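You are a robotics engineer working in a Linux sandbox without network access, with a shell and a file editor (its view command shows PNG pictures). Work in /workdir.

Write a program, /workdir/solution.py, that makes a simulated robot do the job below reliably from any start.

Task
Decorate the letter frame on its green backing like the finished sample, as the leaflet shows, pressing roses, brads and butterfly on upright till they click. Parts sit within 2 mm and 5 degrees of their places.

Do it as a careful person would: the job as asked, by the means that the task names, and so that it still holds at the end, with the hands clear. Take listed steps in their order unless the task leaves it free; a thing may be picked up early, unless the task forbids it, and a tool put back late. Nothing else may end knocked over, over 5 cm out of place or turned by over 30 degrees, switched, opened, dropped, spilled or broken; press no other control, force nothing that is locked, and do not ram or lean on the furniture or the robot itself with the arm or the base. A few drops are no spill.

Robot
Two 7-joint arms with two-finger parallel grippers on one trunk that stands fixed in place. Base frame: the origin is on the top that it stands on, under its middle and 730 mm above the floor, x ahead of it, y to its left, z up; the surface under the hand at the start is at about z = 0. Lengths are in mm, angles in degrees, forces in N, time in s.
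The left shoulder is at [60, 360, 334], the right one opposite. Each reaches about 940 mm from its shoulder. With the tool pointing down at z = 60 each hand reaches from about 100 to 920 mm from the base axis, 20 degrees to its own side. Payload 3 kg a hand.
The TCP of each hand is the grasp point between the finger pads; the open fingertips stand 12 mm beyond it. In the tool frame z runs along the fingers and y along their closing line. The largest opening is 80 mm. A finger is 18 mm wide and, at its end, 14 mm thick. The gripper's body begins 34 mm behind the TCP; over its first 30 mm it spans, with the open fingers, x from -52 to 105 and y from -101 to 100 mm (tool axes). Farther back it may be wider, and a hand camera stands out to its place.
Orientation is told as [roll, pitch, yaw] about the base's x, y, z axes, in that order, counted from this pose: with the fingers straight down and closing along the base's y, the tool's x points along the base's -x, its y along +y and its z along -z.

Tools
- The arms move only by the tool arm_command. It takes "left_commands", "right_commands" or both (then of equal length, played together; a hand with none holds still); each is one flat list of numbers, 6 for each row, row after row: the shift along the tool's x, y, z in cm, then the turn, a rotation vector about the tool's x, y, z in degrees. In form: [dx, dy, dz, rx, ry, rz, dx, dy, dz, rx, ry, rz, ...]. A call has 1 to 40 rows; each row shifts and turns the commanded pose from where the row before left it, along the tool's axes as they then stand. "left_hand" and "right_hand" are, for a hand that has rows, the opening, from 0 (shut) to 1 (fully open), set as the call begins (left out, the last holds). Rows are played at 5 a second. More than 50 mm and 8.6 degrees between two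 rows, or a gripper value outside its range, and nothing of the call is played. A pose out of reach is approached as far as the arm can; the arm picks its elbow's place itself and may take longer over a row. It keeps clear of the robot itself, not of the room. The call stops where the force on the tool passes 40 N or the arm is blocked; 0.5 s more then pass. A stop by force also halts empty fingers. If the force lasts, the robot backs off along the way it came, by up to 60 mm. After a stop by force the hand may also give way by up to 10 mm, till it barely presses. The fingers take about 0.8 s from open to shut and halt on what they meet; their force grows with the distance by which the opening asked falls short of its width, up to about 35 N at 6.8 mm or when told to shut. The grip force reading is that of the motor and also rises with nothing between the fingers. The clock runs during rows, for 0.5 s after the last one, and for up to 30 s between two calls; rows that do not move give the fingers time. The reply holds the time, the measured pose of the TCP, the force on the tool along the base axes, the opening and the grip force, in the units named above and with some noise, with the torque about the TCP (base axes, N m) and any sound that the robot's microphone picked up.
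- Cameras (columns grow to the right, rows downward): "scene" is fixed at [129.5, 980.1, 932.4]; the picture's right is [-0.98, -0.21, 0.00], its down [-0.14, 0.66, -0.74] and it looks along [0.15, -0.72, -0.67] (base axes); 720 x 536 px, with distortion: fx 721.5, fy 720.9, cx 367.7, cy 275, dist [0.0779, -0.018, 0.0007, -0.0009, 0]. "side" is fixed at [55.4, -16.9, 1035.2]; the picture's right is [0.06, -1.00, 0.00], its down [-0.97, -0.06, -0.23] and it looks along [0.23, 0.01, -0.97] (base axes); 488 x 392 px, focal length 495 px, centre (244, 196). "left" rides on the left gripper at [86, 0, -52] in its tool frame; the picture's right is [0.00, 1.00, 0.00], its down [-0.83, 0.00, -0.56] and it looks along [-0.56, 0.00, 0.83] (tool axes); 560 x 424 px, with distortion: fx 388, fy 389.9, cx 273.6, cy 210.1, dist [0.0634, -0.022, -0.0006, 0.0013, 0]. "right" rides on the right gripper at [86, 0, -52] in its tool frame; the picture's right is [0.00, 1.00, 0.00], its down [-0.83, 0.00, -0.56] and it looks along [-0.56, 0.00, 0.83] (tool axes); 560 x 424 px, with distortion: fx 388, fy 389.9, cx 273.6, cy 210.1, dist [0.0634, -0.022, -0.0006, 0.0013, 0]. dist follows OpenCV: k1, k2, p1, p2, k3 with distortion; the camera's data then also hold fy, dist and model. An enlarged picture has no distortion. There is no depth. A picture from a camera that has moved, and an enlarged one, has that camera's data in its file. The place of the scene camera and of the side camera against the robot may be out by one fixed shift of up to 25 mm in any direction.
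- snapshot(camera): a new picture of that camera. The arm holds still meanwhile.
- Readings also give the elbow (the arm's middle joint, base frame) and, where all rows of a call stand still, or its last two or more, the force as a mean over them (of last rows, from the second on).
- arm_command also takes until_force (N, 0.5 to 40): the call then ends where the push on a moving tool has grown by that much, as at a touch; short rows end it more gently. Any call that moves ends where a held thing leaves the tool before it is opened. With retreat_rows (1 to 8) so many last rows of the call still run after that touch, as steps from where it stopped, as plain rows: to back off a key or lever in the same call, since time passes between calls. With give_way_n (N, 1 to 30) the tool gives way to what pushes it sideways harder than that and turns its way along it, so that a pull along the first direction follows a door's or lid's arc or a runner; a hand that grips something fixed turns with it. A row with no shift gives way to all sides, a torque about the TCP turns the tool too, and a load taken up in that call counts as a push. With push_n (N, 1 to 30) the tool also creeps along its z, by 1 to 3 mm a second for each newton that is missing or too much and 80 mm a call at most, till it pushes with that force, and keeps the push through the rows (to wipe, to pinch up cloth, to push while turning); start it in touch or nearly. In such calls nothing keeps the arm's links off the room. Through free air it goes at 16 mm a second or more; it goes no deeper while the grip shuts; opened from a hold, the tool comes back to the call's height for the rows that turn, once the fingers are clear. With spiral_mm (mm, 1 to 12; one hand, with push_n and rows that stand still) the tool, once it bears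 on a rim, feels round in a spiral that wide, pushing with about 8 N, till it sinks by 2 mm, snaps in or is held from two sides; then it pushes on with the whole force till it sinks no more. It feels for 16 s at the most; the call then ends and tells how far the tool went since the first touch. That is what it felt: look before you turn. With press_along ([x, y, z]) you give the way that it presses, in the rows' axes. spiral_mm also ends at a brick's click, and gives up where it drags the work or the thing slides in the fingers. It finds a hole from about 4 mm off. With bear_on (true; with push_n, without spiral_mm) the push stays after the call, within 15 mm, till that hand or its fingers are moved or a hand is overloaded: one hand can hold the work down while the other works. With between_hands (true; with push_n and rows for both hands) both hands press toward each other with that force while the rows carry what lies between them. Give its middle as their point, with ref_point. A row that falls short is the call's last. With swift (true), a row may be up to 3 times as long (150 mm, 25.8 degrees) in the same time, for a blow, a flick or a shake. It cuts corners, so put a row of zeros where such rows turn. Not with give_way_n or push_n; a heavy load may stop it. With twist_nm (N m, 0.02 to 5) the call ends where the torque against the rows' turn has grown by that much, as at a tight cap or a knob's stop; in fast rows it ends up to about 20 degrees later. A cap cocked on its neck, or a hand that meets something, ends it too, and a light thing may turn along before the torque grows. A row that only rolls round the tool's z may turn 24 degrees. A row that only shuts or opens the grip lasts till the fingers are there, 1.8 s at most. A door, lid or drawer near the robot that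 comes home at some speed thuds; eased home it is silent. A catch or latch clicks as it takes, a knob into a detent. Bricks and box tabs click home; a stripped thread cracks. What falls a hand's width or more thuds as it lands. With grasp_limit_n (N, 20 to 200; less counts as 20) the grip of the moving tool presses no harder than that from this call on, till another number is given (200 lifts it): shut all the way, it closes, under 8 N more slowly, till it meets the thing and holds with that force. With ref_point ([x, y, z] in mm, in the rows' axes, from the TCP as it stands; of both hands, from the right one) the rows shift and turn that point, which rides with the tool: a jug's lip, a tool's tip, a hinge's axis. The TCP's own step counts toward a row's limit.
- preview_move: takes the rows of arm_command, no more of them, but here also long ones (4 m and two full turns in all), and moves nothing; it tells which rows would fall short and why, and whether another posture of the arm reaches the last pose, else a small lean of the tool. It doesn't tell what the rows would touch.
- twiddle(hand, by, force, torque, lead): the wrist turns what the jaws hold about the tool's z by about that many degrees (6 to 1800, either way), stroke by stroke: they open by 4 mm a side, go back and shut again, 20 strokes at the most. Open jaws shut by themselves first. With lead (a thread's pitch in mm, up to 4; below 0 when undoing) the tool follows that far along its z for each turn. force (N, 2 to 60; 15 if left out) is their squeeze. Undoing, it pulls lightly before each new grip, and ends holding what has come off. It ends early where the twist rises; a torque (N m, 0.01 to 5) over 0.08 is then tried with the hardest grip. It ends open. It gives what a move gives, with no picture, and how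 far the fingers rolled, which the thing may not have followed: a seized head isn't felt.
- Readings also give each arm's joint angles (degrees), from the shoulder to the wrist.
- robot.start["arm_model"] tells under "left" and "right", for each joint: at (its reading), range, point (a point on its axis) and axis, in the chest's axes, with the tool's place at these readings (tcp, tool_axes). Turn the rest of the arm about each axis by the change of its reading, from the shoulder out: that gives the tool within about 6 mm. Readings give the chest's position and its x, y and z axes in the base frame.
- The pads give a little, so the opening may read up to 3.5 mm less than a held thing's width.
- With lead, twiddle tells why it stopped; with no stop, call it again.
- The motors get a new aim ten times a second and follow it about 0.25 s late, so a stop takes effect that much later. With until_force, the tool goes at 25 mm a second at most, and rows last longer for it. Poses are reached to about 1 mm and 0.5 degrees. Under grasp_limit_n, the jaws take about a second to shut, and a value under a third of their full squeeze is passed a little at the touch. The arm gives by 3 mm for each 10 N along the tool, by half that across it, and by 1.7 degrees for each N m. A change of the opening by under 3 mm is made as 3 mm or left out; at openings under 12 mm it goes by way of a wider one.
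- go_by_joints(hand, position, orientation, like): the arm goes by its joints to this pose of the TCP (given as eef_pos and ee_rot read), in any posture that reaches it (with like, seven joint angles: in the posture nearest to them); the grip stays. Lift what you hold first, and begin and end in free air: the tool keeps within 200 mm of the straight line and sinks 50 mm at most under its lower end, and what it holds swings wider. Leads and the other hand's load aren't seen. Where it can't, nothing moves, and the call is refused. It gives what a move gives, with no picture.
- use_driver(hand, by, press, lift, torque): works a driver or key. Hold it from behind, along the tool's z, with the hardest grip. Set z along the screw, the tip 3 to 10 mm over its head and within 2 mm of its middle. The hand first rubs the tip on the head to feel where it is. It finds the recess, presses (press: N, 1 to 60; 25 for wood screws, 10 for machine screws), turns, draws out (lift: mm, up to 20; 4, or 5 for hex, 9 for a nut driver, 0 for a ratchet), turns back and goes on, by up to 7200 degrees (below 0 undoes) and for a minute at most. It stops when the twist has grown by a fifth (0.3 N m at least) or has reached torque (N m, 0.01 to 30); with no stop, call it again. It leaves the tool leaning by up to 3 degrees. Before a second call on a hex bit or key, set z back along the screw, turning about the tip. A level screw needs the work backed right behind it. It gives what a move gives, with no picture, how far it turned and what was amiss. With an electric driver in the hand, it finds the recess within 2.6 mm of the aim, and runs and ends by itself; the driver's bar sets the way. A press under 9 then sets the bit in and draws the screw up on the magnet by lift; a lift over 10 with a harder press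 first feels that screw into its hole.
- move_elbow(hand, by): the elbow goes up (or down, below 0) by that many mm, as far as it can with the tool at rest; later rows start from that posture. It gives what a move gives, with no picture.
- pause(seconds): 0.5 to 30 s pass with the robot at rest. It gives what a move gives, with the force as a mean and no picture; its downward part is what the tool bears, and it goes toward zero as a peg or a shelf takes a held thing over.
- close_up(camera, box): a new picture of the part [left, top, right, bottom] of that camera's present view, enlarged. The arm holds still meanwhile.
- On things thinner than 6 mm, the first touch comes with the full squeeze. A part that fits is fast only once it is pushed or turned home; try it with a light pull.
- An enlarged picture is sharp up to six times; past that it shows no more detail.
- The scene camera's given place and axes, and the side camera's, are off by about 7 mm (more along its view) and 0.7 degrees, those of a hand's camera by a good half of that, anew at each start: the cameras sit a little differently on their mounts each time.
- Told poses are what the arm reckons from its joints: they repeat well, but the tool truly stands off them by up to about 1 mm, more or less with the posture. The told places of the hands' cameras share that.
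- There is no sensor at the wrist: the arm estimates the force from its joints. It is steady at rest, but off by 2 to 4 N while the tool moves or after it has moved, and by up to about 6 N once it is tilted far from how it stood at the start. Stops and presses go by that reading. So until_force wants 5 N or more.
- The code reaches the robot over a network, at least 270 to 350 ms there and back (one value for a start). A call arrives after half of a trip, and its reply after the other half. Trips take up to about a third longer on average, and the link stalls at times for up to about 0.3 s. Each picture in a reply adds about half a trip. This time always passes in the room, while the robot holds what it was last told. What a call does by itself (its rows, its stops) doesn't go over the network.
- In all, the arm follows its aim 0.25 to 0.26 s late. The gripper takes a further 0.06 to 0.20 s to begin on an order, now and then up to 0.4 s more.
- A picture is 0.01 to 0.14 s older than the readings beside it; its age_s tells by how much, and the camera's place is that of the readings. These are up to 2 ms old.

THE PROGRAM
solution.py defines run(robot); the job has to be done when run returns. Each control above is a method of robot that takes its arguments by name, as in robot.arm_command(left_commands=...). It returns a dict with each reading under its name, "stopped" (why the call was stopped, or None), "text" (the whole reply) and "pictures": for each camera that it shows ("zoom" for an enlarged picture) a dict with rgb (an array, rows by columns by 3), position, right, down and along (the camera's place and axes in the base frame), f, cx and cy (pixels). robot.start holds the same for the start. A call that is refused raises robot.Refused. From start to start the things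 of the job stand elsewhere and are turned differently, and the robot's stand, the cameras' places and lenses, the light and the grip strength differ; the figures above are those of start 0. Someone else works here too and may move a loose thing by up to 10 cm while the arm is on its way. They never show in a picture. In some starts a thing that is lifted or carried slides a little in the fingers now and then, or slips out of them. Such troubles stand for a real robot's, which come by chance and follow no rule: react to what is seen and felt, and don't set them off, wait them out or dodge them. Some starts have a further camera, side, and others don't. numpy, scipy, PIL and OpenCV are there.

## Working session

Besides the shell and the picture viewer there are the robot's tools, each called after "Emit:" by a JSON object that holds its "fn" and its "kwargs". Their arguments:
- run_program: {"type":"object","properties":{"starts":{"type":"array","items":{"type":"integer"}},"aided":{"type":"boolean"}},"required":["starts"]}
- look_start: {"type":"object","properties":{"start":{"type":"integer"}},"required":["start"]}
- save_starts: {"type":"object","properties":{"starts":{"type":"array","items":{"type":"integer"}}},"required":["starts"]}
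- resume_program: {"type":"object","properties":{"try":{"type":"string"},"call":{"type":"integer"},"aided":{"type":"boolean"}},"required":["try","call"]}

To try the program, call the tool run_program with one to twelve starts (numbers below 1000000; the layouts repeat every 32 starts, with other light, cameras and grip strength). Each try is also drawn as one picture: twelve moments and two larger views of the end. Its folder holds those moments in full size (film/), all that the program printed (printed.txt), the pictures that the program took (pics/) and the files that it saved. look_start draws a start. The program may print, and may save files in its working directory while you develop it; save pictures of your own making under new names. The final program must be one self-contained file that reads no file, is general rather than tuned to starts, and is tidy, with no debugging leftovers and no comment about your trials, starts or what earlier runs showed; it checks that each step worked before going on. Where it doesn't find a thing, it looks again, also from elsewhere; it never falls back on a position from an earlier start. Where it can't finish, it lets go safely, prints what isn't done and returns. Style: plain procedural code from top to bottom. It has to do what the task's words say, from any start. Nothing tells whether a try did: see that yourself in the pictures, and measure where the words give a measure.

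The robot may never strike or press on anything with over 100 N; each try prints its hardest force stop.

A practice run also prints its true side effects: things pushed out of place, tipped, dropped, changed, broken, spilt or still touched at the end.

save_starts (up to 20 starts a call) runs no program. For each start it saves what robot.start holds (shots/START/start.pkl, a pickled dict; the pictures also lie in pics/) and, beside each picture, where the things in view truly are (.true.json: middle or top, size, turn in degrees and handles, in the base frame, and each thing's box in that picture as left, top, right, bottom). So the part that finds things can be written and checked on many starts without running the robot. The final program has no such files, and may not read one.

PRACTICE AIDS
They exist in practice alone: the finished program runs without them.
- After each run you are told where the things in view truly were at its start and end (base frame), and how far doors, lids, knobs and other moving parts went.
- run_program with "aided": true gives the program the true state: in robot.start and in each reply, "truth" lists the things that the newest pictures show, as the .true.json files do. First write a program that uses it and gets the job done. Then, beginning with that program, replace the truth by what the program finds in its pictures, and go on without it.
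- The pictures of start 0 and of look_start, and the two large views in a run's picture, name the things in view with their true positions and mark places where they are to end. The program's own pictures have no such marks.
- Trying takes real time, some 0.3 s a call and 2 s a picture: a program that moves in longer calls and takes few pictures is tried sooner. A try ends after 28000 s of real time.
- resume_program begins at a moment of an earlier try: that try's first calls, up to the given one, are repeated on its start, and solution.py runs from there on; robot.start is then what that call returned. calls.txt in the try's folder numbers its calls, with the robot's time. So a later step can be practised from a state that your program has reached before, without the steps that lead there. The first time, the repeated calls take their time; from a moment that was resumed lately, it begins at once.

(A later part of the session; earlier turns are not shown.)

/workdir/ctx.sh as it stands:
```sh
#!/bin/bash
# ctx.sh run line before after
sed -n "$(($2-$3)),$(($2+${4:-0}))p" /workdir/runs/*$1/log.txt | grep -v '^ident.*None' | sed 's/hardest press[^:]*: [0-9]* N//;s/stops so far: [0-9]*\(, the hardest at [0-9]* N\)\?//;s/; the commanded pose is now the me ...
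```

Emit:
{"fn": "run_program", "kwargs": {"starts": [129,143,130,151,156,159,139,164,168,169,170,172]}}

```text
start 129: the program ran to its end; ended at 1399 s after 777 calls; force stops 0; side effects: none; picture: runs/033_start129/film.png
truly, at the start (base frame, mm): crackled frame middle [370.0, 50.0, 17.0], turned -90.0 degrees; dotted letter middle [391.0, -369.0, 13.0], turned 93.0 degrees; curled swirl middle [160.0, -425.0, 8.0], turned -161.0 degrees; long swirl middle [427.0, -559.0, 8.0], turned -149.0 degrees; leaf collar middle [250.0, -413.0, 10.0], turned -67.0 degrees; leaf collar middle [276.0, -548.0, 10.0], turned 127.0 degrees; cream frame rose middle [166.0, -571.0, 11.0], turned -80.0 degrees; pink frame rose middle [461.0, -483.0, 16.0], turned 5.0 degrees; teal frame rose middle [179.0, -348.0, 15.0], turned -180.0 degrees; teal frame rose middle [350.0, -510.0, 15.0], turned 80.0 degrees; teal frame rose middle [160.0, -256.0, 11.0], turned -83.0 degrees; bronze butterfly middle [182.0, 135.0, 13.0], turned 159.0 degrees; brass letter brad middle [438.0, -85.0, 12.0], turned 88.0 degrees; steel letter brad middle [120.0, -147.0, 6.0], turned 120.0 degrees; steel letter brad middle [246.0, -74.0, 12.0], turned -97.0 degrees; pearl brad middle [217.0, 63.0, 14.0], turned -115.0 degrees
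truly, at the end (base frame, mm): crackled frame middle [350.0, -205.0, 25.0], turned -90.0 degrees; dotted letter middle [354.0, -205.0, 21.0], turned -90.0 degrees; curled swirl middle [420.0, -143.0, 27.0], turned -90.0 degrees; long swirl middle [289.0, -268.0, 27.0], turned -90.0 degrees; leaf collar middle [388.0, -266.0, 26.0], turned -161.0 degrees; leaf collar middle [324.0, -148.0, 26.0], turned -90.0 degrees; cream frame rose middle [324.0, -145.0, 41.0], turned -90.0 degrees; pink frame rose middle [390.0, -265.0, 40.0], turned -91.0 degrees; teal frame rose middle [345.0, -268.0, 31.0], turned -90.0 degrees; teal frame rose middle [371.0, -143.0, 31.0], turned -90.0 degrees; teal frame rose middle [272.0, -150.0, 31.0], turned -90.0 degrees; bronze butterfly middle [432.0, -205.0, 29.0], turned -90.0 degrees; brass letter brad middle [275.0, -185.0, 28.0], turned -91.0 degrees; steel letter brad middle [275.0, -209.0, 28.0], turned -90.0 degrees; steel letter brad middle [275.0, -233.0, 28.0], turned -90.0 degrees; pearl brad middle [439.0, -252.0, 30.0], turned -116.0 degrees

start 143: the program ran to its end; ended at 987 s after 281 calls; force stops 0; side effects: none; picture: runs/033_start143/film.png
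truly, at the start (base frame, mm): crackled frame middle [408.0, 134.0, 17.0], turned -2.0 degrees; dotted letter middle [380.0, -358.0, 13.0], turned 78.0 degrees; curled swirl middle [166.0, -283.0, 8.0], turned -170.0 degrees; long swirl middle [389.0, -448.0, 11.0], turned -114.0 degrees; leaf collar middle [182.0, -201.0, 10.0], turned 180.0 degrees; leaf collar middle [288.0, -454.0, 10.0], turned 177.0 degrees; cream frame rose middle [343.0, -578.0, 12.0], turned 71.0 degrees; pink frame rose middle [237.0, -524.0, 16.0], turned -150.0 degrees; teal frame rose middle [155.0, -117.0, 9.0], turned 131.0 degrees; teal frame rose middle [250.0, -368.0, 15.0], turned -15.0 degrees; teal frame rose middle [156.0, -457.0, 9.0], turned 75.0 degrees; bronze butterfly middle [161.0, 149.0, 8.0], turned 60.0 degrees; brass letter brad middle [214.0, -252.0, 12.0], turned 11.0 degrees; steel letter brad middle [285.0, 169.0, 6.0], turned -13.0 degrees; steel letter brad middle [157.0, 71.0, 6.0], turned 71.0 degrees; pearl brad middle [483.0, -166.0, 14.0], turned 62.0 degrees
truly, at the end (base frame, mm): crackled frame middle [350.0, -205.0, 25.0], turned -90.0 degrees; dotted letter middle [380.0, -358.0, 13.0], turned 78.0 degrees; curled swirl middle [155.0, -288.0, 8.0], turned -145.0 degrees; long swirl middle [389.0, -448.0, 11.0], turned -114.0 degrees; leaf collar middle [182.0, -201.0, 10.0], turned 180.0 degrees; leaf collar middle [288.0, -454.0, 10.0], turned 177.0 degrees; cream frame rose middle [343.0, -578.0, 12.0], turned 71.0 degrees; pink frame rose middle [237.0, -524.0, 16.0], turned -150.0 degrees; teal frame rose middle [155.0, -117.0, 9.0], turned 131.0 degrees; teal frame rose middle [250.0, -368.0, 15.0], turned -15.0 degrees; teal frame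 rose middle [156.0, -457.0, 9.0], turned 75.0 degrees; bronze butterfly middle [161.0, 149.0, 8.0], turned 60.0 degrees; brass letter brad middle [214.0, -252.0, 12.0], turned 11.0 degrees; steel letter brad middle [285.0, 169.0, 6.0], turned -13.0 degrees; steel letter brad middle [157.0, 71.0, 6.0], turned 71.0 degrees; pearl brad middle [483.0, -166.0, 14.0], turned 62.0 degrees
, seat)
    ~~~~^^^^^^^^^^^
  File "solution.py", line 2184, in g
    r=f(*a,**k)
  File "solution.py", line 2184, in g
    r=f(*a,**k)
  File "solution.py", line 2118, in fill
    recover(job)
    ~~~~~~~^^^^^
  File "solution.py", line 2183, in g
    b=before(*a,**k) if before else None
      ~~~~~~^^^^^^^^
  File "solution.py", line 2234, in a_recover
    if DEV.setbacks>DEV.most or job.now['t']>DEV.longest: raise KeyboardInterrupt('too many setbacks')
                                                          ^^^^^^^^^^^^^^^^^^^^^^^^^^^^^^^^^^^^^^^^^^^^
KeyboardInterrupt: too many setbacks

start 130: the program ran to its end; ended at 1341 s after 794 calls; force stops 0; side effects: none; picture: runs/033_start130/film.png
truly, at the start (base frame, mm): crackled frame middle [395.0, 152.0, 17.0], turned -7.0 degrees; dotted letter middle [418.0, -270.0, 13.0], turned -98.0 degrees; curled swirl middle [462.0, -351.0, 11.0], turned -114.0 degrees; long swirl middle [431.0, -459.0, 10.0], turned -101.0 degrees; leaf collar middle [162.0, -85.0, 5.0], turned -39.0 degrees; leaf collar middle [265.0, -351.0, 10.0], turned -77.0 degrees; cream frame rose middle [275.0, -271.0, 16.0], turned 117.0 degrees; pink frame rose middle [360.0, -420.0, 16.0], turned 118.0 degrees; teal frame rose middle [208.0, -452.0, 15.0], turned 5.0 degrees; teal frame rose middle [322.0, -475.0, 9.0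], turned -89.0 degrees; teal frame rose middle [155.0, -286.0, 10.0], turned -37.0 degrees; bronze butterfly middle [218.0, 268.0, 7.0], turned -82.0 degrees; brass letter brad middle [159.0, 198.0, 6.0], turned 39.0 degrees; steel letter brad middle [234.0, 98.0, 12.0], turned 130.0 degrees; steel letter brad middle [177.0, 77.0, 12.0], turned -117.0 degrees; pearl brad middle [257.0, 298.0, 7.0], turned -108.0 degrees
truly, at the end (base frame, mm): crackled frame middle [351.0, -105.0, 25.0], turned -90.0 degrees; dotted letter middle [354.0, -106.0, 21.0], turned -90.0 degrees; curled swirl middle [421.0, -43.0, 27.0], turned -89.0 degrees; long swirl middle [290.0, -168.0, 27.0], turned -90.0 degrees; leaf collar middle [327.0, -44.0, 26.0], turned 54.0 degrees; leaf collar middle [393.0, -163.0, 26.0], turned 55.0 degrees; cream frame rose middle [325.0, -46.0, 41.0], turned -91.0 degrees; pink frame rose middle [391.0, -165.0, 40.0], turned -90.0 degrees; teal frame rose middle [372.0, -43.0, 31.0], turned -91.0 degrees; teal frame rose middle [346.0, -168.0, 31.0], turned -90.0 degrees; teal frame rose middle [273.0, -51.0, 31.0], turned -90.0 degrees; bronze butterfly middle [433.0, -105.0, 29.0], turned -89.0 degrees; brass letter brad middle [276.0, -86.0, 28.0], turned -89.0 degrees; steel letter brad middle [276.0, -134.0, 28.0], turned -89.0 degrees; steel letter brad middle [276.0, -110.0, 28.0], turned -88.0 degrees; pearl brad middle [429.0, -175.0, 30.0], turned 26.0 degrees

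start 151: the program ran to its end; ended at 1305 s after 780 calls; force stops 0; side effects: none; picture: runs/033_start151/film.png
truly, at the start (base frame, mm): crackled frame middle [362.0, 282.0, 17.0], turned -148.0 degrees; dotted letter middle [433.0, -214.0, 13.0], turned 113.0 degrees; curled swirl middle [436.0, -299.0, 11.0], turned -78.0 degrees; long swirl middle [465.0, -415.0, 9.0], turned -9.0 degrees; leaf collar middle [232.0, -265.0, 10.0], turned 102.0 degrees; leaf collar middle [356.0, -330.0, 10.0], turned 106.0 degrees; cream frame rose middle [156.0, -250.0, 12.0], turned 111.0 degrees; pink frame rose middle [269.0, -414.0, 16.0], turned 21.0 degrees; teal frame rose middle [189.0, -392.0, 15.0], turned -128.0 degrees; teal frame rose middle [193.0, -154.0, 15.0], turned 167.0 degrees; teal frame rose middle [248.0, -325.0, 15.0], turned -95.0 degrees; bronze butterfly middle [193.0, 288.0, 13.0], turned -63.0 degrees; brass letter brad middle [156.0, 23.0, 6.0], turned 115.0 degrees; steel letter brad middle [197.0, 97.0, 12.0], turned 77.0 degrees; steel letter brad middle [336.0, 72.0, 12.0], turned 107.0 degrees; pearl brad middle [283.0, -170.0, 14.0], turned -52.0 degrees
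truly, at the end (base frame, mm): crackled frame middle [351.0, -56.0, 25.0], turned -90.0 degrees; dotted letter middle [353.0, -56.0, 21.0], turned -90.0 degrees; curled swirl middle [421.0, 6.0, 27.0], turned -90.0 degrees; long swirl middle [290.0, -118.0, 27.0], turned -90.0 degrees; leaf collar middle [323.0, 6.0, 26.0], turned 126.0 degrees; leaf collar middle [389.0, -114.0, 26.0], turned 126.0 degrees; cream frame rose middle [325.0, 4.0, 41.0], turned -91.0 degrees; pink frame rose middle [391.0, -116.0, 40.0], turned -91.0 degrees; teal frame rose middle [372.0, 6.0, 31.0], turned -90.0 degrees; teal frame rose middle [273.0, 0.0, 31.0], turned -90.0 degrees; teal frame rose middle [346.0, -119.0, 31.0], turned -90.0 degrees; bronze butterfly middle [433.0, -56.0, 29.0], turned -91.0 degrees; brass letter brad middle [276.0, -35.0, 28.0], turned -91.0 degrees; steel letter brad middle [276.0, -59.0, 28.0], turned -88.0 degrees; steel letter brad middle [276.0, -83.0, 28.0], turned -92.0 degrees; pearl brad middle [429.0, -126.0, 30.0], turned 40.0 degrees

start 156: the program ran to its end; ended at 1155 s after 662 calls; force stops 0; side effects: none; picture: runs/033_start156/film.png
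truly, at the start (base frame, mm): crackled frame middle [360.0, 344.0, 17.0], turned 171.0 degrees; dotted letter middle [418.0, -170.0, 13.0], turned -98.0 degrees; curled swirl middle [457.0, -383.0, 5.0], turned -88.0 degrees; long swirl middle [338.0, -278.0, 11.0], turned 20.0 degrees; leaf collar middle [221.0, -309.0, 10.0], turned 36.0 degrees; leaf collar middle [285.0, -152.0, 10.0], turned 21.0 degrees; cream frame rose middle [156.0, -213.0, 12.0], turned -162.0 degrees; pink frame rose middle [312.0, -355.0, 16.0], turned 34.0 degrees; teal frame rose middle [361.0, -348.0, 15.0], turned 173.0 degrees; teal frame rose middle [199.0, -126.0, 15.0], turned -76.0 degrees; teal frame rose middle [195.0, -81.0, 15.0], turned -68.0 degrees; bronze butterfly middle [200.0, 336.0, 13.0], turned 175.0 degrees; brass letter brad middle [156.0, -25.0, 9.0], turned -85.0 degrees; steel letter brad middle [176.0, 83.0, 12.0], turned -128.0 degrees; steel letter brad middle [203.0, 251.0, 12.0], turned -35.0 degrees; pearl brad middle [161.0, 159.0, 8.0], turned -131.0 degrees
truly, at the end (base frame, mm): crackled frame middle [351.0, -6.0, 25.0], turned -90.0 degrees; dotted letter middle [354.0, -5.0, 21.0], turned -90.0 degrees; curled swirl middle [421.0, 57.0, 27.0], turned -90.0 degrees; long swirl middle [290.0, -68.0, 27.0], turned -90.0 degrees; leaf collar middle [389.0, -64.0, 26.0], turned 126.0 degrees; leaf collar middle [328.0, 54.0, 26.0], turned -17.0 degrees; cream frame rose middle [325.0, 54.0, 41.0], turned -91.0 degrees; pink frame rose middle [391.0, -66.0, 40.0], turned -90.0 degrees; teal frame rose middle [273.0, 49.0, 31.0], turned -90.0 degrees; teal frame rose middle [372.0, 56.0, 31.0], turned -90.0 degrees; teal frame rose middle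 [346.0, -69.0, 31.0], turned -90.0 degrees; bronze butterfly middle [433.0, -6.0, 29.0], turned -91.0 degrees; brass letter brad middle [276.0, 14.0, 28.0], turned -90.0 degrees; steel letter brad middle [276.0, -34.0, 28.0], turned -91.0 degrees; steel letter brad middle [276.0, -10.0, 28.0], turned -93.0 degrees; pearl brad middle [440.0, -53.0, 30.0], turned -123.0 degrees

start 159: the program ran to its end; ended at 1429 s after 826 calls; force stops 0; side effects: none; picture: runs/033_start159/film.png
truly, at the start (base frame, mm): crackled frame middle [335.0, 176.0, 17.0], turned -80.0 degrees; dotted letter middle [418.0, -270.0, 13.0], turned -98.0 degrees; curled swirl middle [436.0, -349.0, 11.0], turned -78.0 degrees; long swirl middle [445.0, -416.0, 11.0], turned -96.0 degrees; leaf collar middle [310.0, -272.0, 10.0], turned -90.0 degrees; leaf collar middle [299.0, -344.0, 10.0], turned -60.0 degrees; cream frame rose middle [345.0, -425.0, 16.0], turned -90.0 degrees; pink frame rose middle [188.0, -456.0, 16.0], turned -14.0 degrees; teal frame rose middle [199.0, -299.0, 15.0], turned -104.0 degrees; teal frame rose middle [325.0, -478.0, 10.0], turned 128.0 degrees; teal frame rose middle [208.0, -407.0, 15.0], turned -138.0 degrees; bronze butterfly middle [156.0, 215.0, 7.0], turned -16.0 degrees; brass letter brad middle [173.0, -223.0, 12.0], turned -115.0 degrees; steel letter brad middle [250.0, 31.0, 12.0], turned -147.0 degrees; steel letter brad middle [211.0, -120.0, 12.0], turned -128.0 degrees; pearl brad middle [129.0, 9.0, 7.0], turned -100.0 degrees
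truly, at the end (base frame, mm): crackled frame middle [351.0, -106.0, 25.0], turned -90.0 degrees; dotted letter middle [354.0, -105.0, 21.0], turned -90.0 degrees; curled swirl middle [421.0, -43.0, 27.0], turned -90.0 degrees; long swirl middle [291.0, -168.0, 27.0], turned -90.0 degrees; leaf collar middle [389.0, -164.0, 26.0], turned 126.0 degrees; leaf collar middle [325.0, -47.0, 26.0], turned -90.0 degrees; cream frame rose middle [325.0, -46.0, 41.0], turned -91.0 degrees; pink frame rose middle [391.0, -165.0, 40.0], turned -90.0 degrees; teal frame rose middle [346.0, -169.0, 31.0], turned -90.0 degrees; teal frame rose middle [273.0, -51.0, 31.0], turned -90.0 degrees; teal frame rose middle [372.0, -44.0, 31.0], turned -90.0 degrees; bronze butterfly middle [433.0, -105.0, 29.0], turned -90.0 degrees; brass letter brad middle [276.0, -86.0, 28.0], turned -90.0 degrees; steel letter brad middle [276.0, -134.0, 28.0], turned -92.0 degrees; steel letter brad middle [276.0, -110.0, 28.0], turned -90.0 degrees; pearl brad middle [440.0, -152.0, 30.0], turned -97.0 degrees

start 139: the program ran to its end; ended at 1357 s after 758 calls; force stops 0; side effects: none; picture: runs/033_start139/film.png
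truly, at the start (base frame, mm): crackled frame middle [379.0, 170.0, 17.0], turned 178.0 degrees; dotted letter middle [418.0, -270.0, 13.0], turned -98.0 degrees; curled swirl middle [469.0, -344.0, 11.0], turned 95.0 degrees; long swirl middle [423.0, -471.0, 9.0], turned 28.0 degrees; leaf collar middle [310.0, -272.0, 10.0], turned -90.0 degrees; leaf collar middle [311.0, -357.0, 10.0], turned -65.0 degrees; cream frame rose middle [398.0, -383.0, 16.0], turned 133.0 degrees; pink frame rose middle [214.0, -464.0, 16.0], turned -64.0 degrees; teal frame rose middle [229.0, -345.0, 15.0], turned -136.0 degrees; teal frame rose middle [156.0, -122.0, 10.0], turned -149.0 degrees; teal frame rose middle [156.0, -232.0, 10.0], turned 155.0 degrees; bronze butterfly middle [217.0, 71.0, 13.0], turned 145.0 degrees; brass letter brad middle [197.0, -59.0, 12.0], turned -74.0 degrees; steel letter brad middle [342.0, 26.0, 12.0], turned 105.0 degrees; steel letter brad middle [58.0, -53.0, 6.0], turned -176.0 degrees; pearl brad middle [164.0, 269.0, 8.0], turned -150.0 degrees
truly, at the end (base frame, mm): crackled frame middle [351.0, -106.0, 25.0], turned -90.0 degrees; dotted letter middle [354.0, -106.0, 21.0], turned -90.0 degrees; curled swirl middle [421.0, -43.0, 27.0], turned -90.0 degrees; long swirl middle [291.0, -168.0, 27.0], turned -90.0 degrees; leaf collar middle [324.0, -48.0, 26.0], turned -90.0 degrees; leaf collar middle [393.0, -167.0, 26.0], turned -18.0 degrees; cream frame rose middle [325.0, -46.0, 41.0], turned -90.0 degrees; pink frame rose middle [391.0, -166.0, 40.0], turned -90.0 degrees; teal frame rose middle [372.0, -44.0, 31.0], turned -90.0 degrees; teal frame rose middle [346.0, -169.0, 31.0], turned -90.0 degrees; teal frame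 rose middle [273.0, -51.0, 31.0], turned -90.0 degrees; bronze butterfly middle [433.0, -106.0, 29.0], turned -91.0 degrees; brass letter brad middle [276.0, -86.0, 28.0], turned -89.0 degrees; steel letter brad middle [276.0, -134.0, 28.0], turned -90.0 degrees; steel letter brad middle [276.0, -110.0, 28.0], turned -88.0 degrees; pearl brad middle [440.0, -153.0, 30.0], turned -113.0 degrees

start 164: the program ran to its end; ended at 1131 s after 651 calls; force stops 0; side effects: none; picture: runs/033_start164/film.png
truly, at the start (base frame, mm): crackled frame middle [370.0, 350.0, 17.0], turned -90.0 degrees; dotted letter middle [296.0, -178.0, 13.0], turned -5.0 degrees; curled swirl middle [462.0, -164.0, 11.0], turned -94.0 degrees; long swirl middle [465.0, -265.0, 8.0], turned 174.0 degrees; leaf collar middle [379.0, -81.0, 10.0], turned 157.0 degrees; leaf collar middle [192.0, 108.0, 10.0], turned 30.0 degrees; cream frame rose middle [315.0, -278.0, 12.0], turned -175.0 degrees; pink frame rose middle [246.0, -280.0, 10.0], turned 114.0 degrees; teal frame rose middle [173.0, 36.0, 15.0], turned 178.0 degrees; teal frame rose middle [208.0, -41.0, 15.0], turned -10.0 degrees; teal frame rose middle [226.0, -199.0, 15.0], turned 111.0 degrees; bronze butterfly middle [178.0, 253.0, 13.0], turned 18.0 degrees; brass letter brad middle [235.0, 309.0, 12.0], turned -122.0 degrees; steel letter brad middle [159.0, 202.0, 6.0], turned 178.0 degrees; steel letter brad middle [218.0, 465.0, 6.0], turned -127.0 degrees; pearl brad middle [486.0, 196.0, 14.0], turned 31.0 degrees
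truly, at the end (base frame, mm): crackled frame middle [351.0, 96.0, 25.0], turned -90.0 degrees; dotted letter middle [354.0, 96.0, 21.0], turned -90.0 degrees; curled swirl middle [421.0, 157.0, 27.0], turned -91.0 degrees; long swirl middle [290.0, 33.0, 27.0], turned -90.0 degrees; leaf collar middle [393.0, 34.0, 26.0], turned -18.0 degrees; leaf collar middle [324.0, 158.0, 26.0], turned 126.0 degrees; cream frame rose middle [325.0, 156.0, 41.0], turned -90.0 degrees; pink frame rose middle [391.0, 35.0, 40.0], turned -90.0 degrees; teal frame rose middle [372.0, 157.0, 31.0], turned -91.0 degrees; teal frame rose middle [273.0, 151.0, 31.0], turned -90.0 degrees; teal frame rose middle [346.0, 33.0, 31.0], turned -91.0 degrees; bronze butterfly middle [433.0, 95.0, 29.0], turned -91.0 degrees; brass letter brad middle [276.0, 116.0, 28.0], turned -90.0 degrees; steel letter brad middle [276.0, 68.0, 28.0], turned -90.0 degrees; steel letter brad middle [276.0, 92.0, 28.0], turned -89.0 degrees; pearl brad middle [440.0, 48.0, 30.0], turned 91.0 degrees

start 168: the program ran to its end; ended at 1435 s after 831 calls; force stops 0; side effects: none; picture: runs/033_start168/film.png
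truly, at the start (base frame, mm): crackled frame middle [173.0, 158.0, 15.0], turned 95.0 degrees; dotted letter middle [418.0, -370.0, 13.0], turned -98.0 degrees; curled swirl middle [444.0, -489.0, 11.0], turned -42.0 degrees; long swirl middle [196.0, -532.0, 11.0], turned -89.0 degrees; leaf collar middle [316.0, -418.0, 10.0], turned -119.0 degrees; leaf collar middle [167.0, -164.0, 9.0], turned 70.0 degrees; cream frame rose middle [292.0, -501.0, 16.0], turned 35.0 degrees; pink frame rose middle [203.0, -280.0, 16.0], turned 160.0 degrees; teal frame rose middle [317.0, -321.0, 15.0], turned -89.0 degrees; teal frame rose middle [204.0, -228.0, 15.0], turned 2.0 degrees; teal frame rose middle [174.0, -470.0, 15.0], turned 86.0 degrees; bronze butterfly middle [223.0, -47.0, 13.0], turned -116.0 degrees; brass letter brad middle [191.0, -107.0, 12.0], turned 106.0 degrees; steel letter brad middle [293.0, -66.0, 12.0], turned -33.0 degrees; steel letter brad middle [234.0, 33.0, 12.0], turned -44.0 degrees; pearl brad middle [159.0, -44.0, 8.0], turned -3.0 degrees
truly, at the end (base frame, mm): crackled frame middle [350.0, -206.0, 25.0], turned -90.0 degrees; dotted letter middle [353.0, -206.0, 21.0], turned -90.0 degrees; curled swirl middle [421.0, -143.0, 27.0], turned -90.0 degrees; long swirl middle [290.0, -268.0, 27.0], turned -90.0 degrees; leaf collar middle [389.0, -267.0, 26.0], turned -162.0 degrees; leaf collar middle [324.0, -148.0, 26.0], turned -90.0 degrees; cream frame rose middle [324.0, -146.0, 41.0], turned -91.0 degrees; pink frame rose middle [390.0, -266.0, 40.0], turned -90.0 degrees; teal frame rose middle [272.0, -151.0, 31.0], turned -90.0 degrees; teal frame rose middle [345.0, -269.0, 31.0], turned -90.0 degrees; teal frame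 rose middle [371.0, -144.0, 31.0], turned -90.0 degrees; bronze butterfly middle [432.0, -206.0, 29.0], turned -90.0 degrees; brass letter brad middle [275.0, -186.0, 28.0], turned -91.0 degrees; steel letter brad middle [275.0, -210.0, 28.0], turned -90.0 degrees; steel letter brad middle [275.0, -234.0, 28.0], turned -94.0 degrees; pearl brad middle [439.0, -253.0, 30.0], turned -62.0 degrees

start 169: the program ran to its end; ended at 1042 s after 616 calls; force stops 0; side effects: none; picture: runs/033_start169/film.png
truly, at the start (base frame, mm): crackled frame middle [367.0, 417.0, 17.0], turned -97.0 degrees; dotted letter middle [418.0, -70.0, 13.0], turned -98.0 degrees; curled swirl middle [398.0, -155.0, 11.0], turned -52.0 degrees; long swirl middle [160.0, -188.0, 8.0], turned 109.0 degrees; leaf collar middle [191.0, 20.0, 10.0], turned 176.0 degrees; leaf collar middle [274.0, -174.0, 10.0], turned -15.0 degrees; cream frame rose middle [345.0, -225.0, 16.0], turned -90.0 degrees; pink frame rose middle [246.0, -249.0, 16.0], turned 19.0 degrees; teal frame rose middle [250.0, 251.0, 15.0], turned -18.0 degrees; teal frame rose middle [186.0, -39.0, 15.0], turned 75.0 degrees; teal frame rose middle [317.0, -25.0, 15.0], turned -39.0 degrees; bronze butterfly middle [178.0, 280.0, 13.0], turned -64.0 degrees; brass letter brad middle [256.0, -32.0, 12.0], turned -159.0 degrees; steel letter brad middle [179.0, 219.0, 12.0], turned -37.0 degrees; steel letter brad middle [388.0, 270.0, 12.0], turned 62.0 degrees; pearl brad middle [299.0, 246.0, 14.0], turned 101.0 degrees
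truly, at the end (base frame, mm): crackled frame middle [351.0, 95.0, 25.0], turned -90.0 degrees; dotted letter middle [353.0, 95.0, 21.0], turned -90.0 degrees; curled swirl middle [421.0, 157.0, 27.0], turned -90.0 degrees; long swirl middle [290.0, 33.0, 27.0], turned -89.0 degrees; leaf collar middle [326.0, 157.0, 26.0], turned 54.0 degrees; leaf collar middle [392.0, 37.0, 26.0], turned 55.0 degrees; cream frame rose middle [325.0, 155.0, 41.0], turned -90.0 degrees; pink frame rose middle [391.0, 35.0, 40.0], turned -90.0 degrees; teal frame rose middle [346.0, 32.0, 31.0], turned -90.0 degrees; teal frame rose middle [372.0, 157.0, 31.0], turned -90.0 degrees; teal frame rose middle [273.0, 150.0, 31.0], turned -90.0 degrees; bronze butterfly middle [432.0, 95.0, 29.0], turned -90.0 degrees; brass letter brad middle [276.0, 115.0, 28.0], turned -90.0 degrees; steel letter brad middle [276.0, 67.0, 28.0], turned -89.0 degrees; steel letter brad middle [276.0, 91.0, 28.0], turned -91.0 degrees; pearl brad middle [440.0, 48.0, 30.0], turned 93.0 degrees

start 170: the program ran to its end; ended at 1073 s after 628 calls; force stops 0; side effects: none; picture: runs/033_start170/film.png
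truly, at the start (base frame, mm): crackled frame middle [408.0, 335.0, 17.0], turned 0.0 degrees; dotted letter middle [418.0, -170.0, 13.0], turned -98.0 degrees; curled swirl middle [461.0, -252.0, 11.0], turned 69.0 degrees; long swirl middle [377.0, -353.0, 9.0], turned -24.0 degrees; leaf collar middle [252.0, 130.0, 10.0], turned 96.0 degrees; leaf collar middle [195.0, -293.0, 10.0], turned 102.0 degrees; cream frame rose middle [161.0, -198.0, 12.0], turned -28.0 degrees; pink frame rose middle [183.0, -14.0, 16.0], turned 42.0 degrees; teal frame rose middle [250.0, -128.0, 15.0], turned -60.0 degrees; teal frame rose middle [172.0, -143.0, 15.0], turned -93.0 degrees; teal frame rose middle [383.0, -261.0, 15.0], turned 24.0 degrees; bronze butterfly middle [259.0, 339.0, 13.0], turned 72.0 degrees; brass letter brad middle [230.0, 229.0, 12.0], turned -121.0 degrees; steel letter brad middle [381.0, 170.0, 12.0], turned 132.0 degrees; steel letter brad middle [187.0, 46.0, 12.0], turned -105.0 degrees; pearl brad middle [192.0, -96.0, 14.0], turned -140.0 degrees
truly, at the end (base frame, mm): crackled frame middle [351.0, -6.0, 25.0], turned -90.0 degrees; dotted letter middle [354.0, -5.0, 21.0], turned -90.0 degrees; curled swirl middle [421.0, 57.0, 27.0], turned -89.0 degrees; long swirl middle [290.0, -68.0, 27.0], turned -90.0 degrees; leaf collar middle [324.0, 56.0, 26.0], turned 126.0 degrees; leaf collar middle [390.0, -64.0, 26.0], turned 126.0 degrees; cream frame rose middle [325.0, 54.0, 41.0], turned -90.0 degrees; pink frame rose middle [391.0, -66.0, 40.0], turned -90.0 degrees; teal frame rose middle [273.0, 49.0, 31.0], turned -90.0 degrees; teal frame rose middle [346.0, -69.0, 31.0], turned -90.0 degrees; teal frame rose middle [372.0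, 56.0, 31.0], turned -92.0 degrees; bronze butterfly middle [433.0, -6.0, 29.0], turned -90.0 degrees; brass letter brad middle [276.0, 14.0, 28.0], turned -90.0 degrees; steel letter brad middle [276.0, -34.0, 28.0], turned -90.0 degrees; steel letter brad middle [276.0, -10.0, 28.0], turned -92.0 degrees; pearl brad middle [440.0, -53.0, 30.0], turned 164.0 degrees

start 172: the program ran to its end; ended at 1316 s after 766 calls; force stops 0; side effects: none; picture: runs/033_start172/film.png
truly, at the start (base frame, mm): crackled frame middle [408.0, 55.0, 17.0], turned -5.0 degrees; dotted letter middle [418.0, -370.0, 13.0], turned -98.0 degrees; curled swirl middle [436.0, -449.0, 11.0], turned -78.0 degrees; long swirl middle [428.0, -521.0, 11.0], turned -100.0 degrees; leaf collar middle [323.0, -550.0, 10.0], turned -122.0 degrees; leaf collar middle [311.0, -457.0, 10.0], turned -65.0 degrees; cream frame rose middle [182.0, -536.0, 16.0], turned -179.0 degrees; pink frame rose middle [184.0, -328.0, 16.0], turned 4.0 degrees; teal frame rose middle [377.0, -454.0, 15.0], turned 174.0 degrees; teal frame rose middle [160.0, -173.0, 9.0], turned 98.0 degrees; teal frame rose middle [220.0, -475.0, 15.0], turned 10.0 degrees; bronze butterfly middle [172.0, -66.0, 13.0], turned 167.0 degrees; brass letter brad middle [155.0, 102.0, 6.0], turned -142.0 degrees; steel letter brad middle [178.0, -227.0, 12.0], turned -12.0 degrees; steel letter brad middle [173.0, 167.0, 6.0], turned -14.0 degrees; pearl brad middle [185.0, -114.0, 14.0], turned 161.0 degrees
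truly, at the end (base frame, mm): crackled frame middle [351.0, -206.0, 25.0], turned -90.0 degrees; dotted letter middle [354.0, -206.0, 21.0], turned -90.0 degrees; curled swirl middle [421.0, -144.0, 27.0], turned -90.0 degrees; long swirl middle [290.0, -269.0, 27.0], turned -89.0 degrees; leaf collar middle [326.0, -145.0, 26.0], turned 54.0 degrees; leaf collar middle [391.0, -268.0, 26.0], turned -90.0 degrees; cream frame rose middle [325.0, -146.0, 41.0], turned -90.0 degrees; pink frame rose middle [391.0, -266.0, 40.0], turned -90.0 degrees; teal frame rose middle [346.0, -269.0, 31.0], turned -90.0 degrees; teal frame rose middle [273.0, -151.0, 31.0], turned -90.0 degrees; teal frame rose middle [372.0, -144.0, 31.0], turned -90.0 degrees; bronze butterfly middle [433.0, -206.0, 29.0], turned -90.0 degrees; brass letter brad middle [276.0, -186.0, 28.0], turned -90.0 degrees; steel letter brad middle [276.0, -234.0, 28.0], turned -90.0 degrees; steel letter brad middle [276.0, -210.0, 28.0], turned -88.0 degrees; pearl brad middle [429.0, -276.0, 30.0], turned -148.0 degrees
```

```bash
cd /workdir
for d in runs/033_start*; do echo "== $d"; grep -n -E "Setback|leant|MISSING|no click|Not done|All parts|turned" $d/log.txt | cut -c1-160 | head -14; done
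```

```text
== runs/033_start129
111:Setback: the curled swirl has slipped out of the fingers
247:Setback: the butterfly has slipped out of the fingers
300:Setback: the arm was stopped on its way
307:Setback: the arm was stopped on its way
317:  [277] t523.4 arm l [238.3,-399.9,152.4] [0.4,-0.2,95.1] F[0.9,-1.2,0.1] o79.6/0.1   the left forearm leant on something, up to 17 N stops so far: 1 stoppe
318:Setback: the arm was stopped on its way
320:  [278] t526.9 go_ l [443.0,-173.5,305.8] [-23.9,13.6,171.6] F[0.7,-1.9,-0.1] o79.6/0.0 [28,35,45,82,-46,91,-107]  the left forearm leant on something, up t
411:Setback: there is no free way for the arm
919:All parts are in place.
== runs/033_start130
79:Setback: the frame does not show as it should
929:All parts are in place.
== runs/033_start139
487:Setback: the fingers did not get down to the steel brad
502:Setback: the fingers did not get down to the steel brad
902:All parts are in place.
== runs/033_start143
108:Setback: the frame does not sit on its pegs
180:Setback: the fingers did not close on the curled swirl as they should
200:Setback: the arm did not get to its place
213:Setback: the arm did not get to its place
229:Setback: the fingers did not get down to the curled swirl
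250:Setback: the fingers did not get down to the curled swirl
263:Setback: the fingers did not get down to the curled swirl
282:Setback: the fingers did not get down to the curled swirl
304:Setback: there is no way to grip the curled swirl
317:Setback: there is no way to grip the curled swirl
329:    raise Setback(f"there is no way to grip the {part.kind}")
330:<run_path>.Setback: there is no way to grip the curled swirl
== runs/033_start151
193:Setback: the letter has slipped out of the fingers
317:Setback: the collar has missed its peg
719:Setback: the teal rose does not show as it should
911:All parts are in place.
== runs/033_start156
779:All parts are in place.
== runs/033_start159
264:Setback: the collar has missed its peg
301:Setback: the collar has missed its peg
391:Setback: the arm would brush against the room
424:Setback: there is no settled way to grip the pearl
894:Setback: the pink rose has slipped out of the fingers
991:All parts are in place.
== runs/033_start164
755:All parts are in place.
== runs/033_start168
205:Setback: the letter has slid in the fingers
404:Setback: the collar has missed its peg
441:Setback: the collar has missed its peg
559:Setback: there is no settled way to grip the pearl
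988:All parts are in place.
== runs/033_start169
327:Setback: there is no settled way to grip the collar
722:All parts are in place.
== runs/033_start170
81:Setback: the frame has slipped out of the fingers
731:All parts are in place.
== runs/033_start172
697:Setback: there is no free way for the arm
909:All parts are in place.
```

```bash
cd /workdir && W=200 ./ctx.sh 033_start143 230 122 0
```

```text
Setback: the frame does not sit on its pegs
 [115] t209.5 arm r [368.1,-143.2,145.2] [-0.5,-0.3,-0.3] F[0.3,0.7,-0.1] o57.8/0.0 
plan frame right [354.4,-144.8,31.1] yaw -1 lean 2 w 44 cost 1.1 direct
 [116] t211.1 go_ r [371.1,-144.4,160.5] [0.2,1.8,-1] F[0,0.5,0.2] o57.8/0.1 [31,-9,3,159,3,32,33] 
 [117] t212.1 arm r [371,-144.4,160.3] [0.1,1.8,-1] F[-0.1,0.6,0.3] o57.8/0.1 
plan frame right [353.8,-144.4,30.8] yaw -1 lean 1 w 44 cost -6.9 direct
 [119] t214.6 arm r [353.8,-143.3,75.4] [-0.1,1.4,-1.1] F[0.2,0,0.5] o52.7/0.1 
measure [54, 55] frame [349.4,-204.5,17.3] yaw -91.0 tilt 2.0 s0.76 moved [0.81,-0.15,-0.02] [0,0.7,-0.2]
plan frame right [354.9,-144.6,30.7] yaw -1 lean 2 w 44 cost -12.9 direct
 [121] t218.9 arm r [354.8,-143.5,30.7] [-0.1,1.8,-1.1] F[-0.3,1.4,1.1] o52.7/0.2 
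 [122] t221.8 arm r [354.7,-143.6,30.8] [0,1.9,-1.1] F[-0.4,0.9,1.5] o43.5/24.3 
hold 56 frame shift [-0,0.13,-0.87] turn [-0.1,0.5,0.5] s0.88 at [4.3,-59.9,12.6] axis [-0.011,-0.001,-1]
 [124] t224.7 arm r [371.3,-144.1,144.7] [0.2,1.9,-1.1] F[0.2,0,-1.1] o43.5/24.5 
 [125] t225.9 go_ r [368,-144.6,156.9] [-0.1,-0.7,-0.2] F[0.3,1.3,-1.2] o43.5/24.5 [25,-10,11,161,3,28,33] 
 [126] t227.0 arm r [367.8,-144.5,156.7] [-0.1,-0.6,-0.2] F[0.3,1.4,-1.2] o43.5/24.9 
base [57] backing [348.75,-204.15,14] -90.31 moved [-1.02,1.27,-0.01] s0.70
 [128] t229.1 arm r [351.7,-143.7,71.8] [0.1,-0.8,0.3] F[0.6,1.6,-0.7] o43.5/24.6 
base [57, 58] backing [348.47,-205.03,14.01] -89.85 moved [-0.27,-0.89,0.01] s0.57
hold 59 frame shift [-0.07,0.02,-0.06] turn [0.3,0.2,0] s0.85 at [4.3,-59.9,12.5] axis [-0.013,0.004,-1]
goal [351.3,-144.4,27]
 [131] t233.7 arm r [351.8,-143.6,31] [0.2,-1.1,0.8] F[0.6,0.1,1.5] o43.5/24.3 TOUCH
 [132] t235.2 arm r [352.5,-144.4,30.9] [0.4,-0.7,0.3] F[0.5,0,1] o43.5/24.2 TOUCH
 [133] t236.7 arm r [351.6,-143.9,38.7] [0.1,-0.6,0.5] F[0.2,0.8,-0.6] o43.5/24.6 
 [134] t238.8 arm r [351.8,-143.9,30.8] [0.1,-0.6,0.6] F[1.4,-0.2,1.3] o43.5/24.0 TOUCH
 [135] t240.3 arm r [351.9,-144,30.8] [0.1,-0.6,0.5] F[1.5,-0.6,-1] o43.5/24.0 TOUCH
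 [136] t241.7 arm r [351,-144.2,38.8] [0.6,-1.1,0.8] F[2.1,2.1,-1.6] o43.5/24.7 
 [137] t244.1 arm r [351,-144,30.4] [0.2,-1.2,1] F[0.1,1.3,1.4] o43.9/24.4 TOUCH
 [138] t245.7 arm r [351,-144,30.4] [0.4,-1,1] F[2.8,-0.1,1.2] o43.9/24.3 TOUCH
 [139] t247.3 arm r [350.6,-144,39.1] [0.1,-0.6,0.1] F[0.6,-0.1,-2] o43.9/24.8 
 [140] t249.3 arm r [351.8,-143.9,33.7] [0.1,-0.6,0.3] F[1.1,0.7,-1.7] o43.9/24.7 TOUCH
 [141] t251.0 arm r [351.6,-143.7,30.4] [0,-0.9,0.4] F[0.3,-1.1,-0.5] o43.9/24.3 TOUCH
 [142] t252.3 arm r [351.9,-143.7,30.4] [0.3,-0.6,0.3] F[-0.2,-1.1,-0.1] o43.9/24.9 TOUCH
 [143] t253.9 arm r [350.5,-144.3,38.7] [0.3,-1,0.7] F[2.6,1.7,-1.4] o43.9/24.5 
 [144] t256.3 arm r [351.5,-144.6,30.4] [0.1,-0.9,0.5] F[1.6,2.9,-1.2] o43.9/24.5 TOUCH
 [145] t257.9 arm r [351.4,-144.5,30.3] [0.2,-0.9,0.6] F[0.1,1.4,1.3] o43.9/23.7 TOUCH
 [146] t259.3 arm r [349.9,-143.7,38.8] [0.5,-0.6,1.1] F[2.8,-0.3,-1.3] o43.9/24.5 
 [147] t261.7 arm r [350.4,-143.5,30.4] [0.2,-0.3,1] F[-0.5,-0.5,5.8] o43.9/24.1 TOUCH
 [148] t263.2 arm r [350.8,-143.4,30.3] [0.1,-0.7,0.7] F[1.6,0.7,0.3] o43.9/23.7 TOUCH
 [149] t264.6 arm r [350.8,-145.2,38.3] [0.7,-1.2,0.3] F[2,3.5,-2.6] o43.9/24.6 
 [150] t266.9 arm r [351.8,-145.5,30.5] [0.3,-0.8,0.2] F[2.5,2.3,1.5] o43.5/24.4 TOUCH
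 [151] t268.6 arm r [351.8,-145.4,30] [0.3,-1,0.3] F[0.1,0.9,0.7] o43.5/24.3 TOUCH
 [152] t270.0 arm r [352.4,-145.7,37.8] [0.3,-0.4,0.6] F[-1.6,1.7,-1.4] o43.9/23.8 
 [153] t272.1 arm r [352.5,-145.3,30.3] [0.1,-0.3,0.7] F[-1.5,0.3,0.9] o43.9/24.2 TOUCH
 [154] t273.6 arm r [353.6,-146.3,26.5] [0.5,-0.8,0.4] F[-1.2,1.4,2.2] o43.9/23.9 
 [155] t275.2 arm r [353.8,-146.2,26.5] [0.5,-0.9,0.9] F[-0.3,0.1,1.4] o49.6/0.1 
 [156] t277.2 arm r [353.4,-148.4,76.7] [0.7,-1.1,0.9] F[-0.3,0.5,0.7] o49.6/0.1 
 [158] t279.4 arm r [367.3,-148.1,145.1] [0.8,-1.1,0.9] F[-1,-1.1,-0.5] o49.6/0.1 
measure [60, 61] frame [351.2,-205.6,13.5] yaw -90.5 tilt 0.0 s0.70 moved [0.7,1.23,0.23] [-0.3,-0,-0.4]
inspect frame [350.5,-205.6,13.4] yaw -90.3 tilt 0.5 s0.68 [2.1,1.6,0.5] 
SEAT frame [0,0,0] t 279.4 real 780 cpu 76 call 159 OK [0,0,0] yaw -0.5 tilt 0.0 [0,0,0.5] s0.68 
plan curled swirl right [163.8,-276.9,19.4] yaw 35 lean 49 w 57.8 cost 91.3 STAGE
 [160] t287.0 go_ r [379.7,-97.7,116.4] [-5.9,9,3.7] F[-0.7,-1.1,0.2] o49.6/0.0 [-3,8,41,146,-8,38,41] 
 [161] t289.5 go_ r [206.9,-229.2,125.9] [-6.2,49,35.1] F[-0.7,-2.7,1.3] o49.6/0.1 [-55,50,85,156,-39,89,44] 
 [162] t290.5 arm r [207,-229,125.8] [-6.2,49.1,35] F[-0.6,-2.7,1.4] o49.6/0.1 
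ident 62 1 [167,-281,0] curled swirl [169.9,-284.2,0.3] yaw 177.9 tilt 22.0 m56 s0.57 o0.02
plan curled swirl left [161.2,-283.5,19.8] yaw 6 lean 45 w 55.3 cost 120.0 STAGE
 [164] t303.1 go_ r [367.7,-345.7,229.4] [-41.2,44.8,-15.2] F[1,-2.6,1.5] o49.6/0.1 [-26,4,41,136,-19,98,22] 
 [165] t306.2 go_ r [340.2,-359.3,607.9] [-0.1,0.2,0] F[-1.5,0.9,0.1] o49.6/0.1 [-0,-42,0,115,0,107,0] 
 [166] t308.3 go_ l [364.6,212,546.1] [-2.9,8.2,-14.5] F[-0.8,0,1.5] o79.9/0.1 [10,-32,9,117,8,103,4] 
 [167] t312.2 go_ l [219.7,-265.4,129.7] [-5.6,44.6,6] F[-0.9,0.7,1] o79.9/0.0 [46,41,24,98,34,58,51] 
 [168] t313.3 arm l [219.7,-265.4,129.7] [-5.6,44.6,6] F[-0.9,0.7,1] o79.9/0.0 
ident 63 1 [166,-283,0] curled swirl [169.4,-283,0.9] yaw -170.0 tilt 11.0 m65 s0.63 o0.04
plan curled swirl left [167.7,-277.2,19.5] yaw 36 lean 45 w 57.8 cost 95.1 STAGE
 [170] t325.4 go_ l [209.3,-231.8,129] [-5.7,44.7,36.1] F[-0.8,-0.4,0.1] o79.9/0.1 [17,42,55,124,33,19,68] 
 [171] t326.4 arm l [209.4,-232.1,128.9] [-5.6,44.7,36] F[-0.9,-0.1,0.2] o79.9/0.1 
ident 64 1 [168,-283,0] curled swirl [170.2,-283.1,1.5] yaw -169.6 tilt 21.3 m99 s0.78 o0.04
plan curled swirl left [165,-278.2,22.3] yaw 31 lean 49 w 58.1 cost 33.5 STAGE
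 [173] t335.7 arm l [176.1,-262.1,62.7] [-12.2,48.3,30.6] F[0,-1,1.5] o67.0/0.0 
measure [64, 65] curled swirl [170.6,-282.5,4.8] yaw -169.1 tilt 23.4 s0.86 moved [0.1,0.16,1.03] [-0.2,-0.7,0.3]
plan curled swirl left [166.5,-276.7,22.3] yaw 31 lean 49 w 57.8 cost 16.3 STAGE
 [175] t346.0 arm l [167.3,-276.6,23] [-12.2,48.2,30.6] F[-0.8,-0.4,1.3] o67.0/0.1 
 [176] t348.8 arm l [167.3,-276.6,23] [-12.2,48.2,30.6] F[-0.8,-0.5,1.3] o50.0/0.0 
Setback: the fingers did not close on the curled swirl as they should
 [177] t350.4 arm l [167.3,-276.6,23] [-12.2,48.2,30.6] F[-0.7,-0.5,1.3] o58.1/0.1 
 [178] t352.9 arm l [208.9,-222,134.2] [-12.2,48.2,30.7] F[-0.1,0.3,1] o58.1/0.1 
plan curled swirl right [166.5,-276.7,22.3] yaw 31 lean 49 w 57.8 cost 56.8 STAGE
 [179] t368.1 go_ l [471.7,11.4,306.1] [-11.4,12,2] F[-0.1,-0.8,0.2] o58.1/0.0 [3,2,33,121,18,61,30] 
 [180] t371.1 go_ l [341.6,359.8,607.9] [-0.2,0,0] F[-1.2,-0.1,0.3] o58.1/0.1 [-0,-42,0,115,0,107,-0] 
 [181] t374.1 go_ r [370.3,-333.2,238.2] [-40.9,42.2,-14.2] F[-1.3,-1.9,4.4] o49.6/0.0 [-20,2,37,136,-18,97,22] 
 [182] t376.4 go_ r [205.1,-223.4,128.2] [-12,48.2,31.1] F[0.5,-3.1,1.7] o49.6/0.2 [-52,44,86,156,-36,86,43] 
 [183] t377.4 arm r [205.1,-223.6,128.3] [-12.1,48.3,31] F[0.6,-3.2,1.7] o49.6/0.0 
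ident 66 1 [169,-283,6] curled swirl [157.4,-284.8,5.9] yaw -143.4 tilt 13.3 m71 s0.65 o0.02
plan curled swirl left [150.2,-273.7,22.7] yaw -10 lean 54 w 12.3 cost 104.3 STAGE
 [185] t408.7 go_ r [372.5,-329.3,241.6] [-39.6,41.4,-12.7] F[-1.4,-2.5,3.3] o49.6/0.0 [-28,0,45,136,-18,97,22] 
 [186] t410.9 go_ r [339.8,-359.7,608.7] [0.1,-0.2,-0.2] F[-0.7,-1.2,-0.1] o49.6/0.0 [-0,-42,0,115,0,107,0] 
 [187] t413.3 go_ l [430,312.9,505] [0.2,14.2,5] F[-2.8,-0.1,-0.4] o58.1/0.0 [-0,-23,5,115,4,102,9] 
 [188] t415.6 go_ l [470.4,-26.3,330.8] [1,28.9,-8.1] F[-0.7,0.1,0.7] o58.1/0.0 [18,21,24,91,7,94,33] 
 [189] t418.1 go_ l [216.7,-285.4,126.2] [0,53.9,-10.1] F[0.4,0.6,0.4] o58.1/0.2 [40,64,39,68,10,86,57] 
 [190] t419.1 arm l [216.8,-285.4,126.2] [0,53.9,-10.1] F[0.4,0.6,0.4] o58.1/0.2 
ident 67 1 [156,-285,0] curled swirl [158.6,-285.9,1.3] yaw -146.5 tilt 18.7 m108 s0.83 o0.04
plan curled swirl left [152.3,-274.9,22.7] yaw -10 lean 54 w 12.3 cost 79.9 STAGE
 [192] t438.9 arm l [179.7,-279.4,72.2] [0.1,54.1,-10.1] F[-0.4,0.1,2.2] o28.9/0.0 left hand out of reach, approached as far as the arm can: row 3 (row 3: the arm would meet the robot's body; short by
Setback: the arm did not get to its place
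 [193] t440.6 arm l [179.5,-279.4,72.3] [0.1,54.1,-10.1] F[-0.5,0.1,2.3] o37.1/0.0 
 [194] t442.3 arm l [224.5,-287.4,133.1] [0.1,54.1,-10.1] F[-0.7,1,0.9] o37.1/0.1 
plan curled swirl right [152.3,-274.9,22.7] yaw -10 lean 54 w 12.3 cost 100.8 STAGE
 [195] t462.0 go_ l [403.8,-93.8,336.7] [4.1,28,-19.2] F[-0.4,0.1,1.1] o37.1/0.1 [26,23,28,87,2,98,34] 
 [196] t464.3 go_ l [408.3,187.1,510.3] [15.9,15.9,-12.8] F[-0.1,-0.6,1.5] o37.1/0.1 [12,-18,17,109,-7,107,11] 
 [197] t466.0 go_ l [340.2,361.5,608.2] [-0.1,0.1,-0.2] F[-2.1,0.2,-0.1] o37.1/0.1 [-0,-42,-0,115,0,107,-0] 
 [198] t468.7 go_ r [300.7,-460.5,168.6] [-59.3,52,-55.9] F[-1.5,-2,1.5] o49.6/0.1 [-46,18,37,137,-22,101,34] 
 [199] t471.4 go_ r [218.1,-285.9,126.6] [-0.1,53.9,-10.4] F[-0.9,-0.8,1.1] o49.6/0.1 [-96,77,79,159,-45,94,67] 
 [200] t472.4 arm r [218.1,-286,126.5] [-0.2,54,-10.4] F[-1,-0.8,1.1] o49.6/0.1 
ident 68 1 [158,-287,0] curled swirl [156.6,-284.8,1.3] yaw -147.4 tilt 18.0 m101 s0.80 o0.04
plan curled swirl right [150.7,-273.8,22.7] yaw -11 lean 54 w 12.3 cost 101.6 STAGE
 [202] t491.4 arm r [177.3,-278.2,73.1] [0.3,53.9,-10.7] F[0,-1.2,0.4] o20.7/0.0 right hand out of reach, approached as far as the arm can: row 3 (row 3: the arm would meet the robot's body; short by 
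Setback: the arm did not get to its place
 [203] t493.0 arm r [177.1,-278.2,73.2] [0.2,54,-10.9] F[-0.3,-1.3,0.2] o28.6/0.0 
 [204] t494.6 arm r [222.1,-287.3,132.8] [0.3,54,-10.8] F[-0.9,-2.3,0.1] o28.6/0.1 
plan curled swirl left [150.7,-273.8,22.7] yaw -11 lean 54 w 12.3 cost 118.6 STAGE
 [205] t513.7 go_ r [308.5,-453.8,174.1] [-55.3,51.5,-52.5] F[-0.7,-3.4,1.5] o28.6/0.2 [-51,18,43,137,-22,101,34] 
 [206] t516.4 go_ r [340.3,-359.3,608.7] [-0.1,-0.1,0.1] F[1.2,0,1.1] o28.6/0.1 [0,-42,0,115,0,107,0] 
 [207] t517.8 go_ l [356.6,327.9,546.8] [2.5,14.9,0.3] F[-0.1,0.2,0.3] o37.1/0.0 [3,-33,3,117,0,112,5] 
 [208] t520.3 go_ l [451.5,-13.6,367] [4.7,27.6,-11.5] F[-1,0.7,-0.9] o37.1/0.0 [21,16,22,91,4,100,31] 
 [209] t522.8 go_ l [217.1,-286.7,125.9] [0.2,53.9,-11] F[0.6,0,-0.4] o37.1/0.1 [40,65,40,66,8,88,57] 
 [210] t523.8 arm l [216.9,-286.8,125.8] [0.1,53.8,-11.1] F[0.1,0.7,0] o37.1/0.1 
ident 69 1 [157,-286,0] curled swirl [158.5,-285.9,1.3] yaw -146.6 tilt 18.5 m110 s0.84 o0.03
plan curled swirl left [152.3,-275,22.7] yaw -10 lean 54 w 12.3 cost 100.5 STAGE
 [212] t544.0 arm l [172.7,-278.7,62.7] [0.2,53.9,-10.3] F[-0.2,-0.6,-0.6] o20.7/0.0 
measure [69, 70] curled swirl [159.7,-285.7,6.1] yaw -144.5 tilt 21.2 s0.82 moved [-0.01,0.03,-0.13] [0.2,0.1,-0.2]
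plan curled swirl left [152.3,-274.9,22.7] yaw -11 lean 54 w 12.3 cost 94.6 STAGE
 [214] t564.2 arm l [164.8,-277.2,48.3] [0.2,53.9,-10.3] F[-1.2,0.2,1.9] o20.7/0.1 left hand out of reach, approached as far as the arm can: row 5 (row 5: the arm would meet the robot's body; short by
Setback: the fingers did not get down to the curled swirl
 [215] t565.8 arm l [165.1,-277.2,48.3] [0.2,53.9,-10.3] F[-0.9,-0.3,1.6] o28.6/0.0 
--
```

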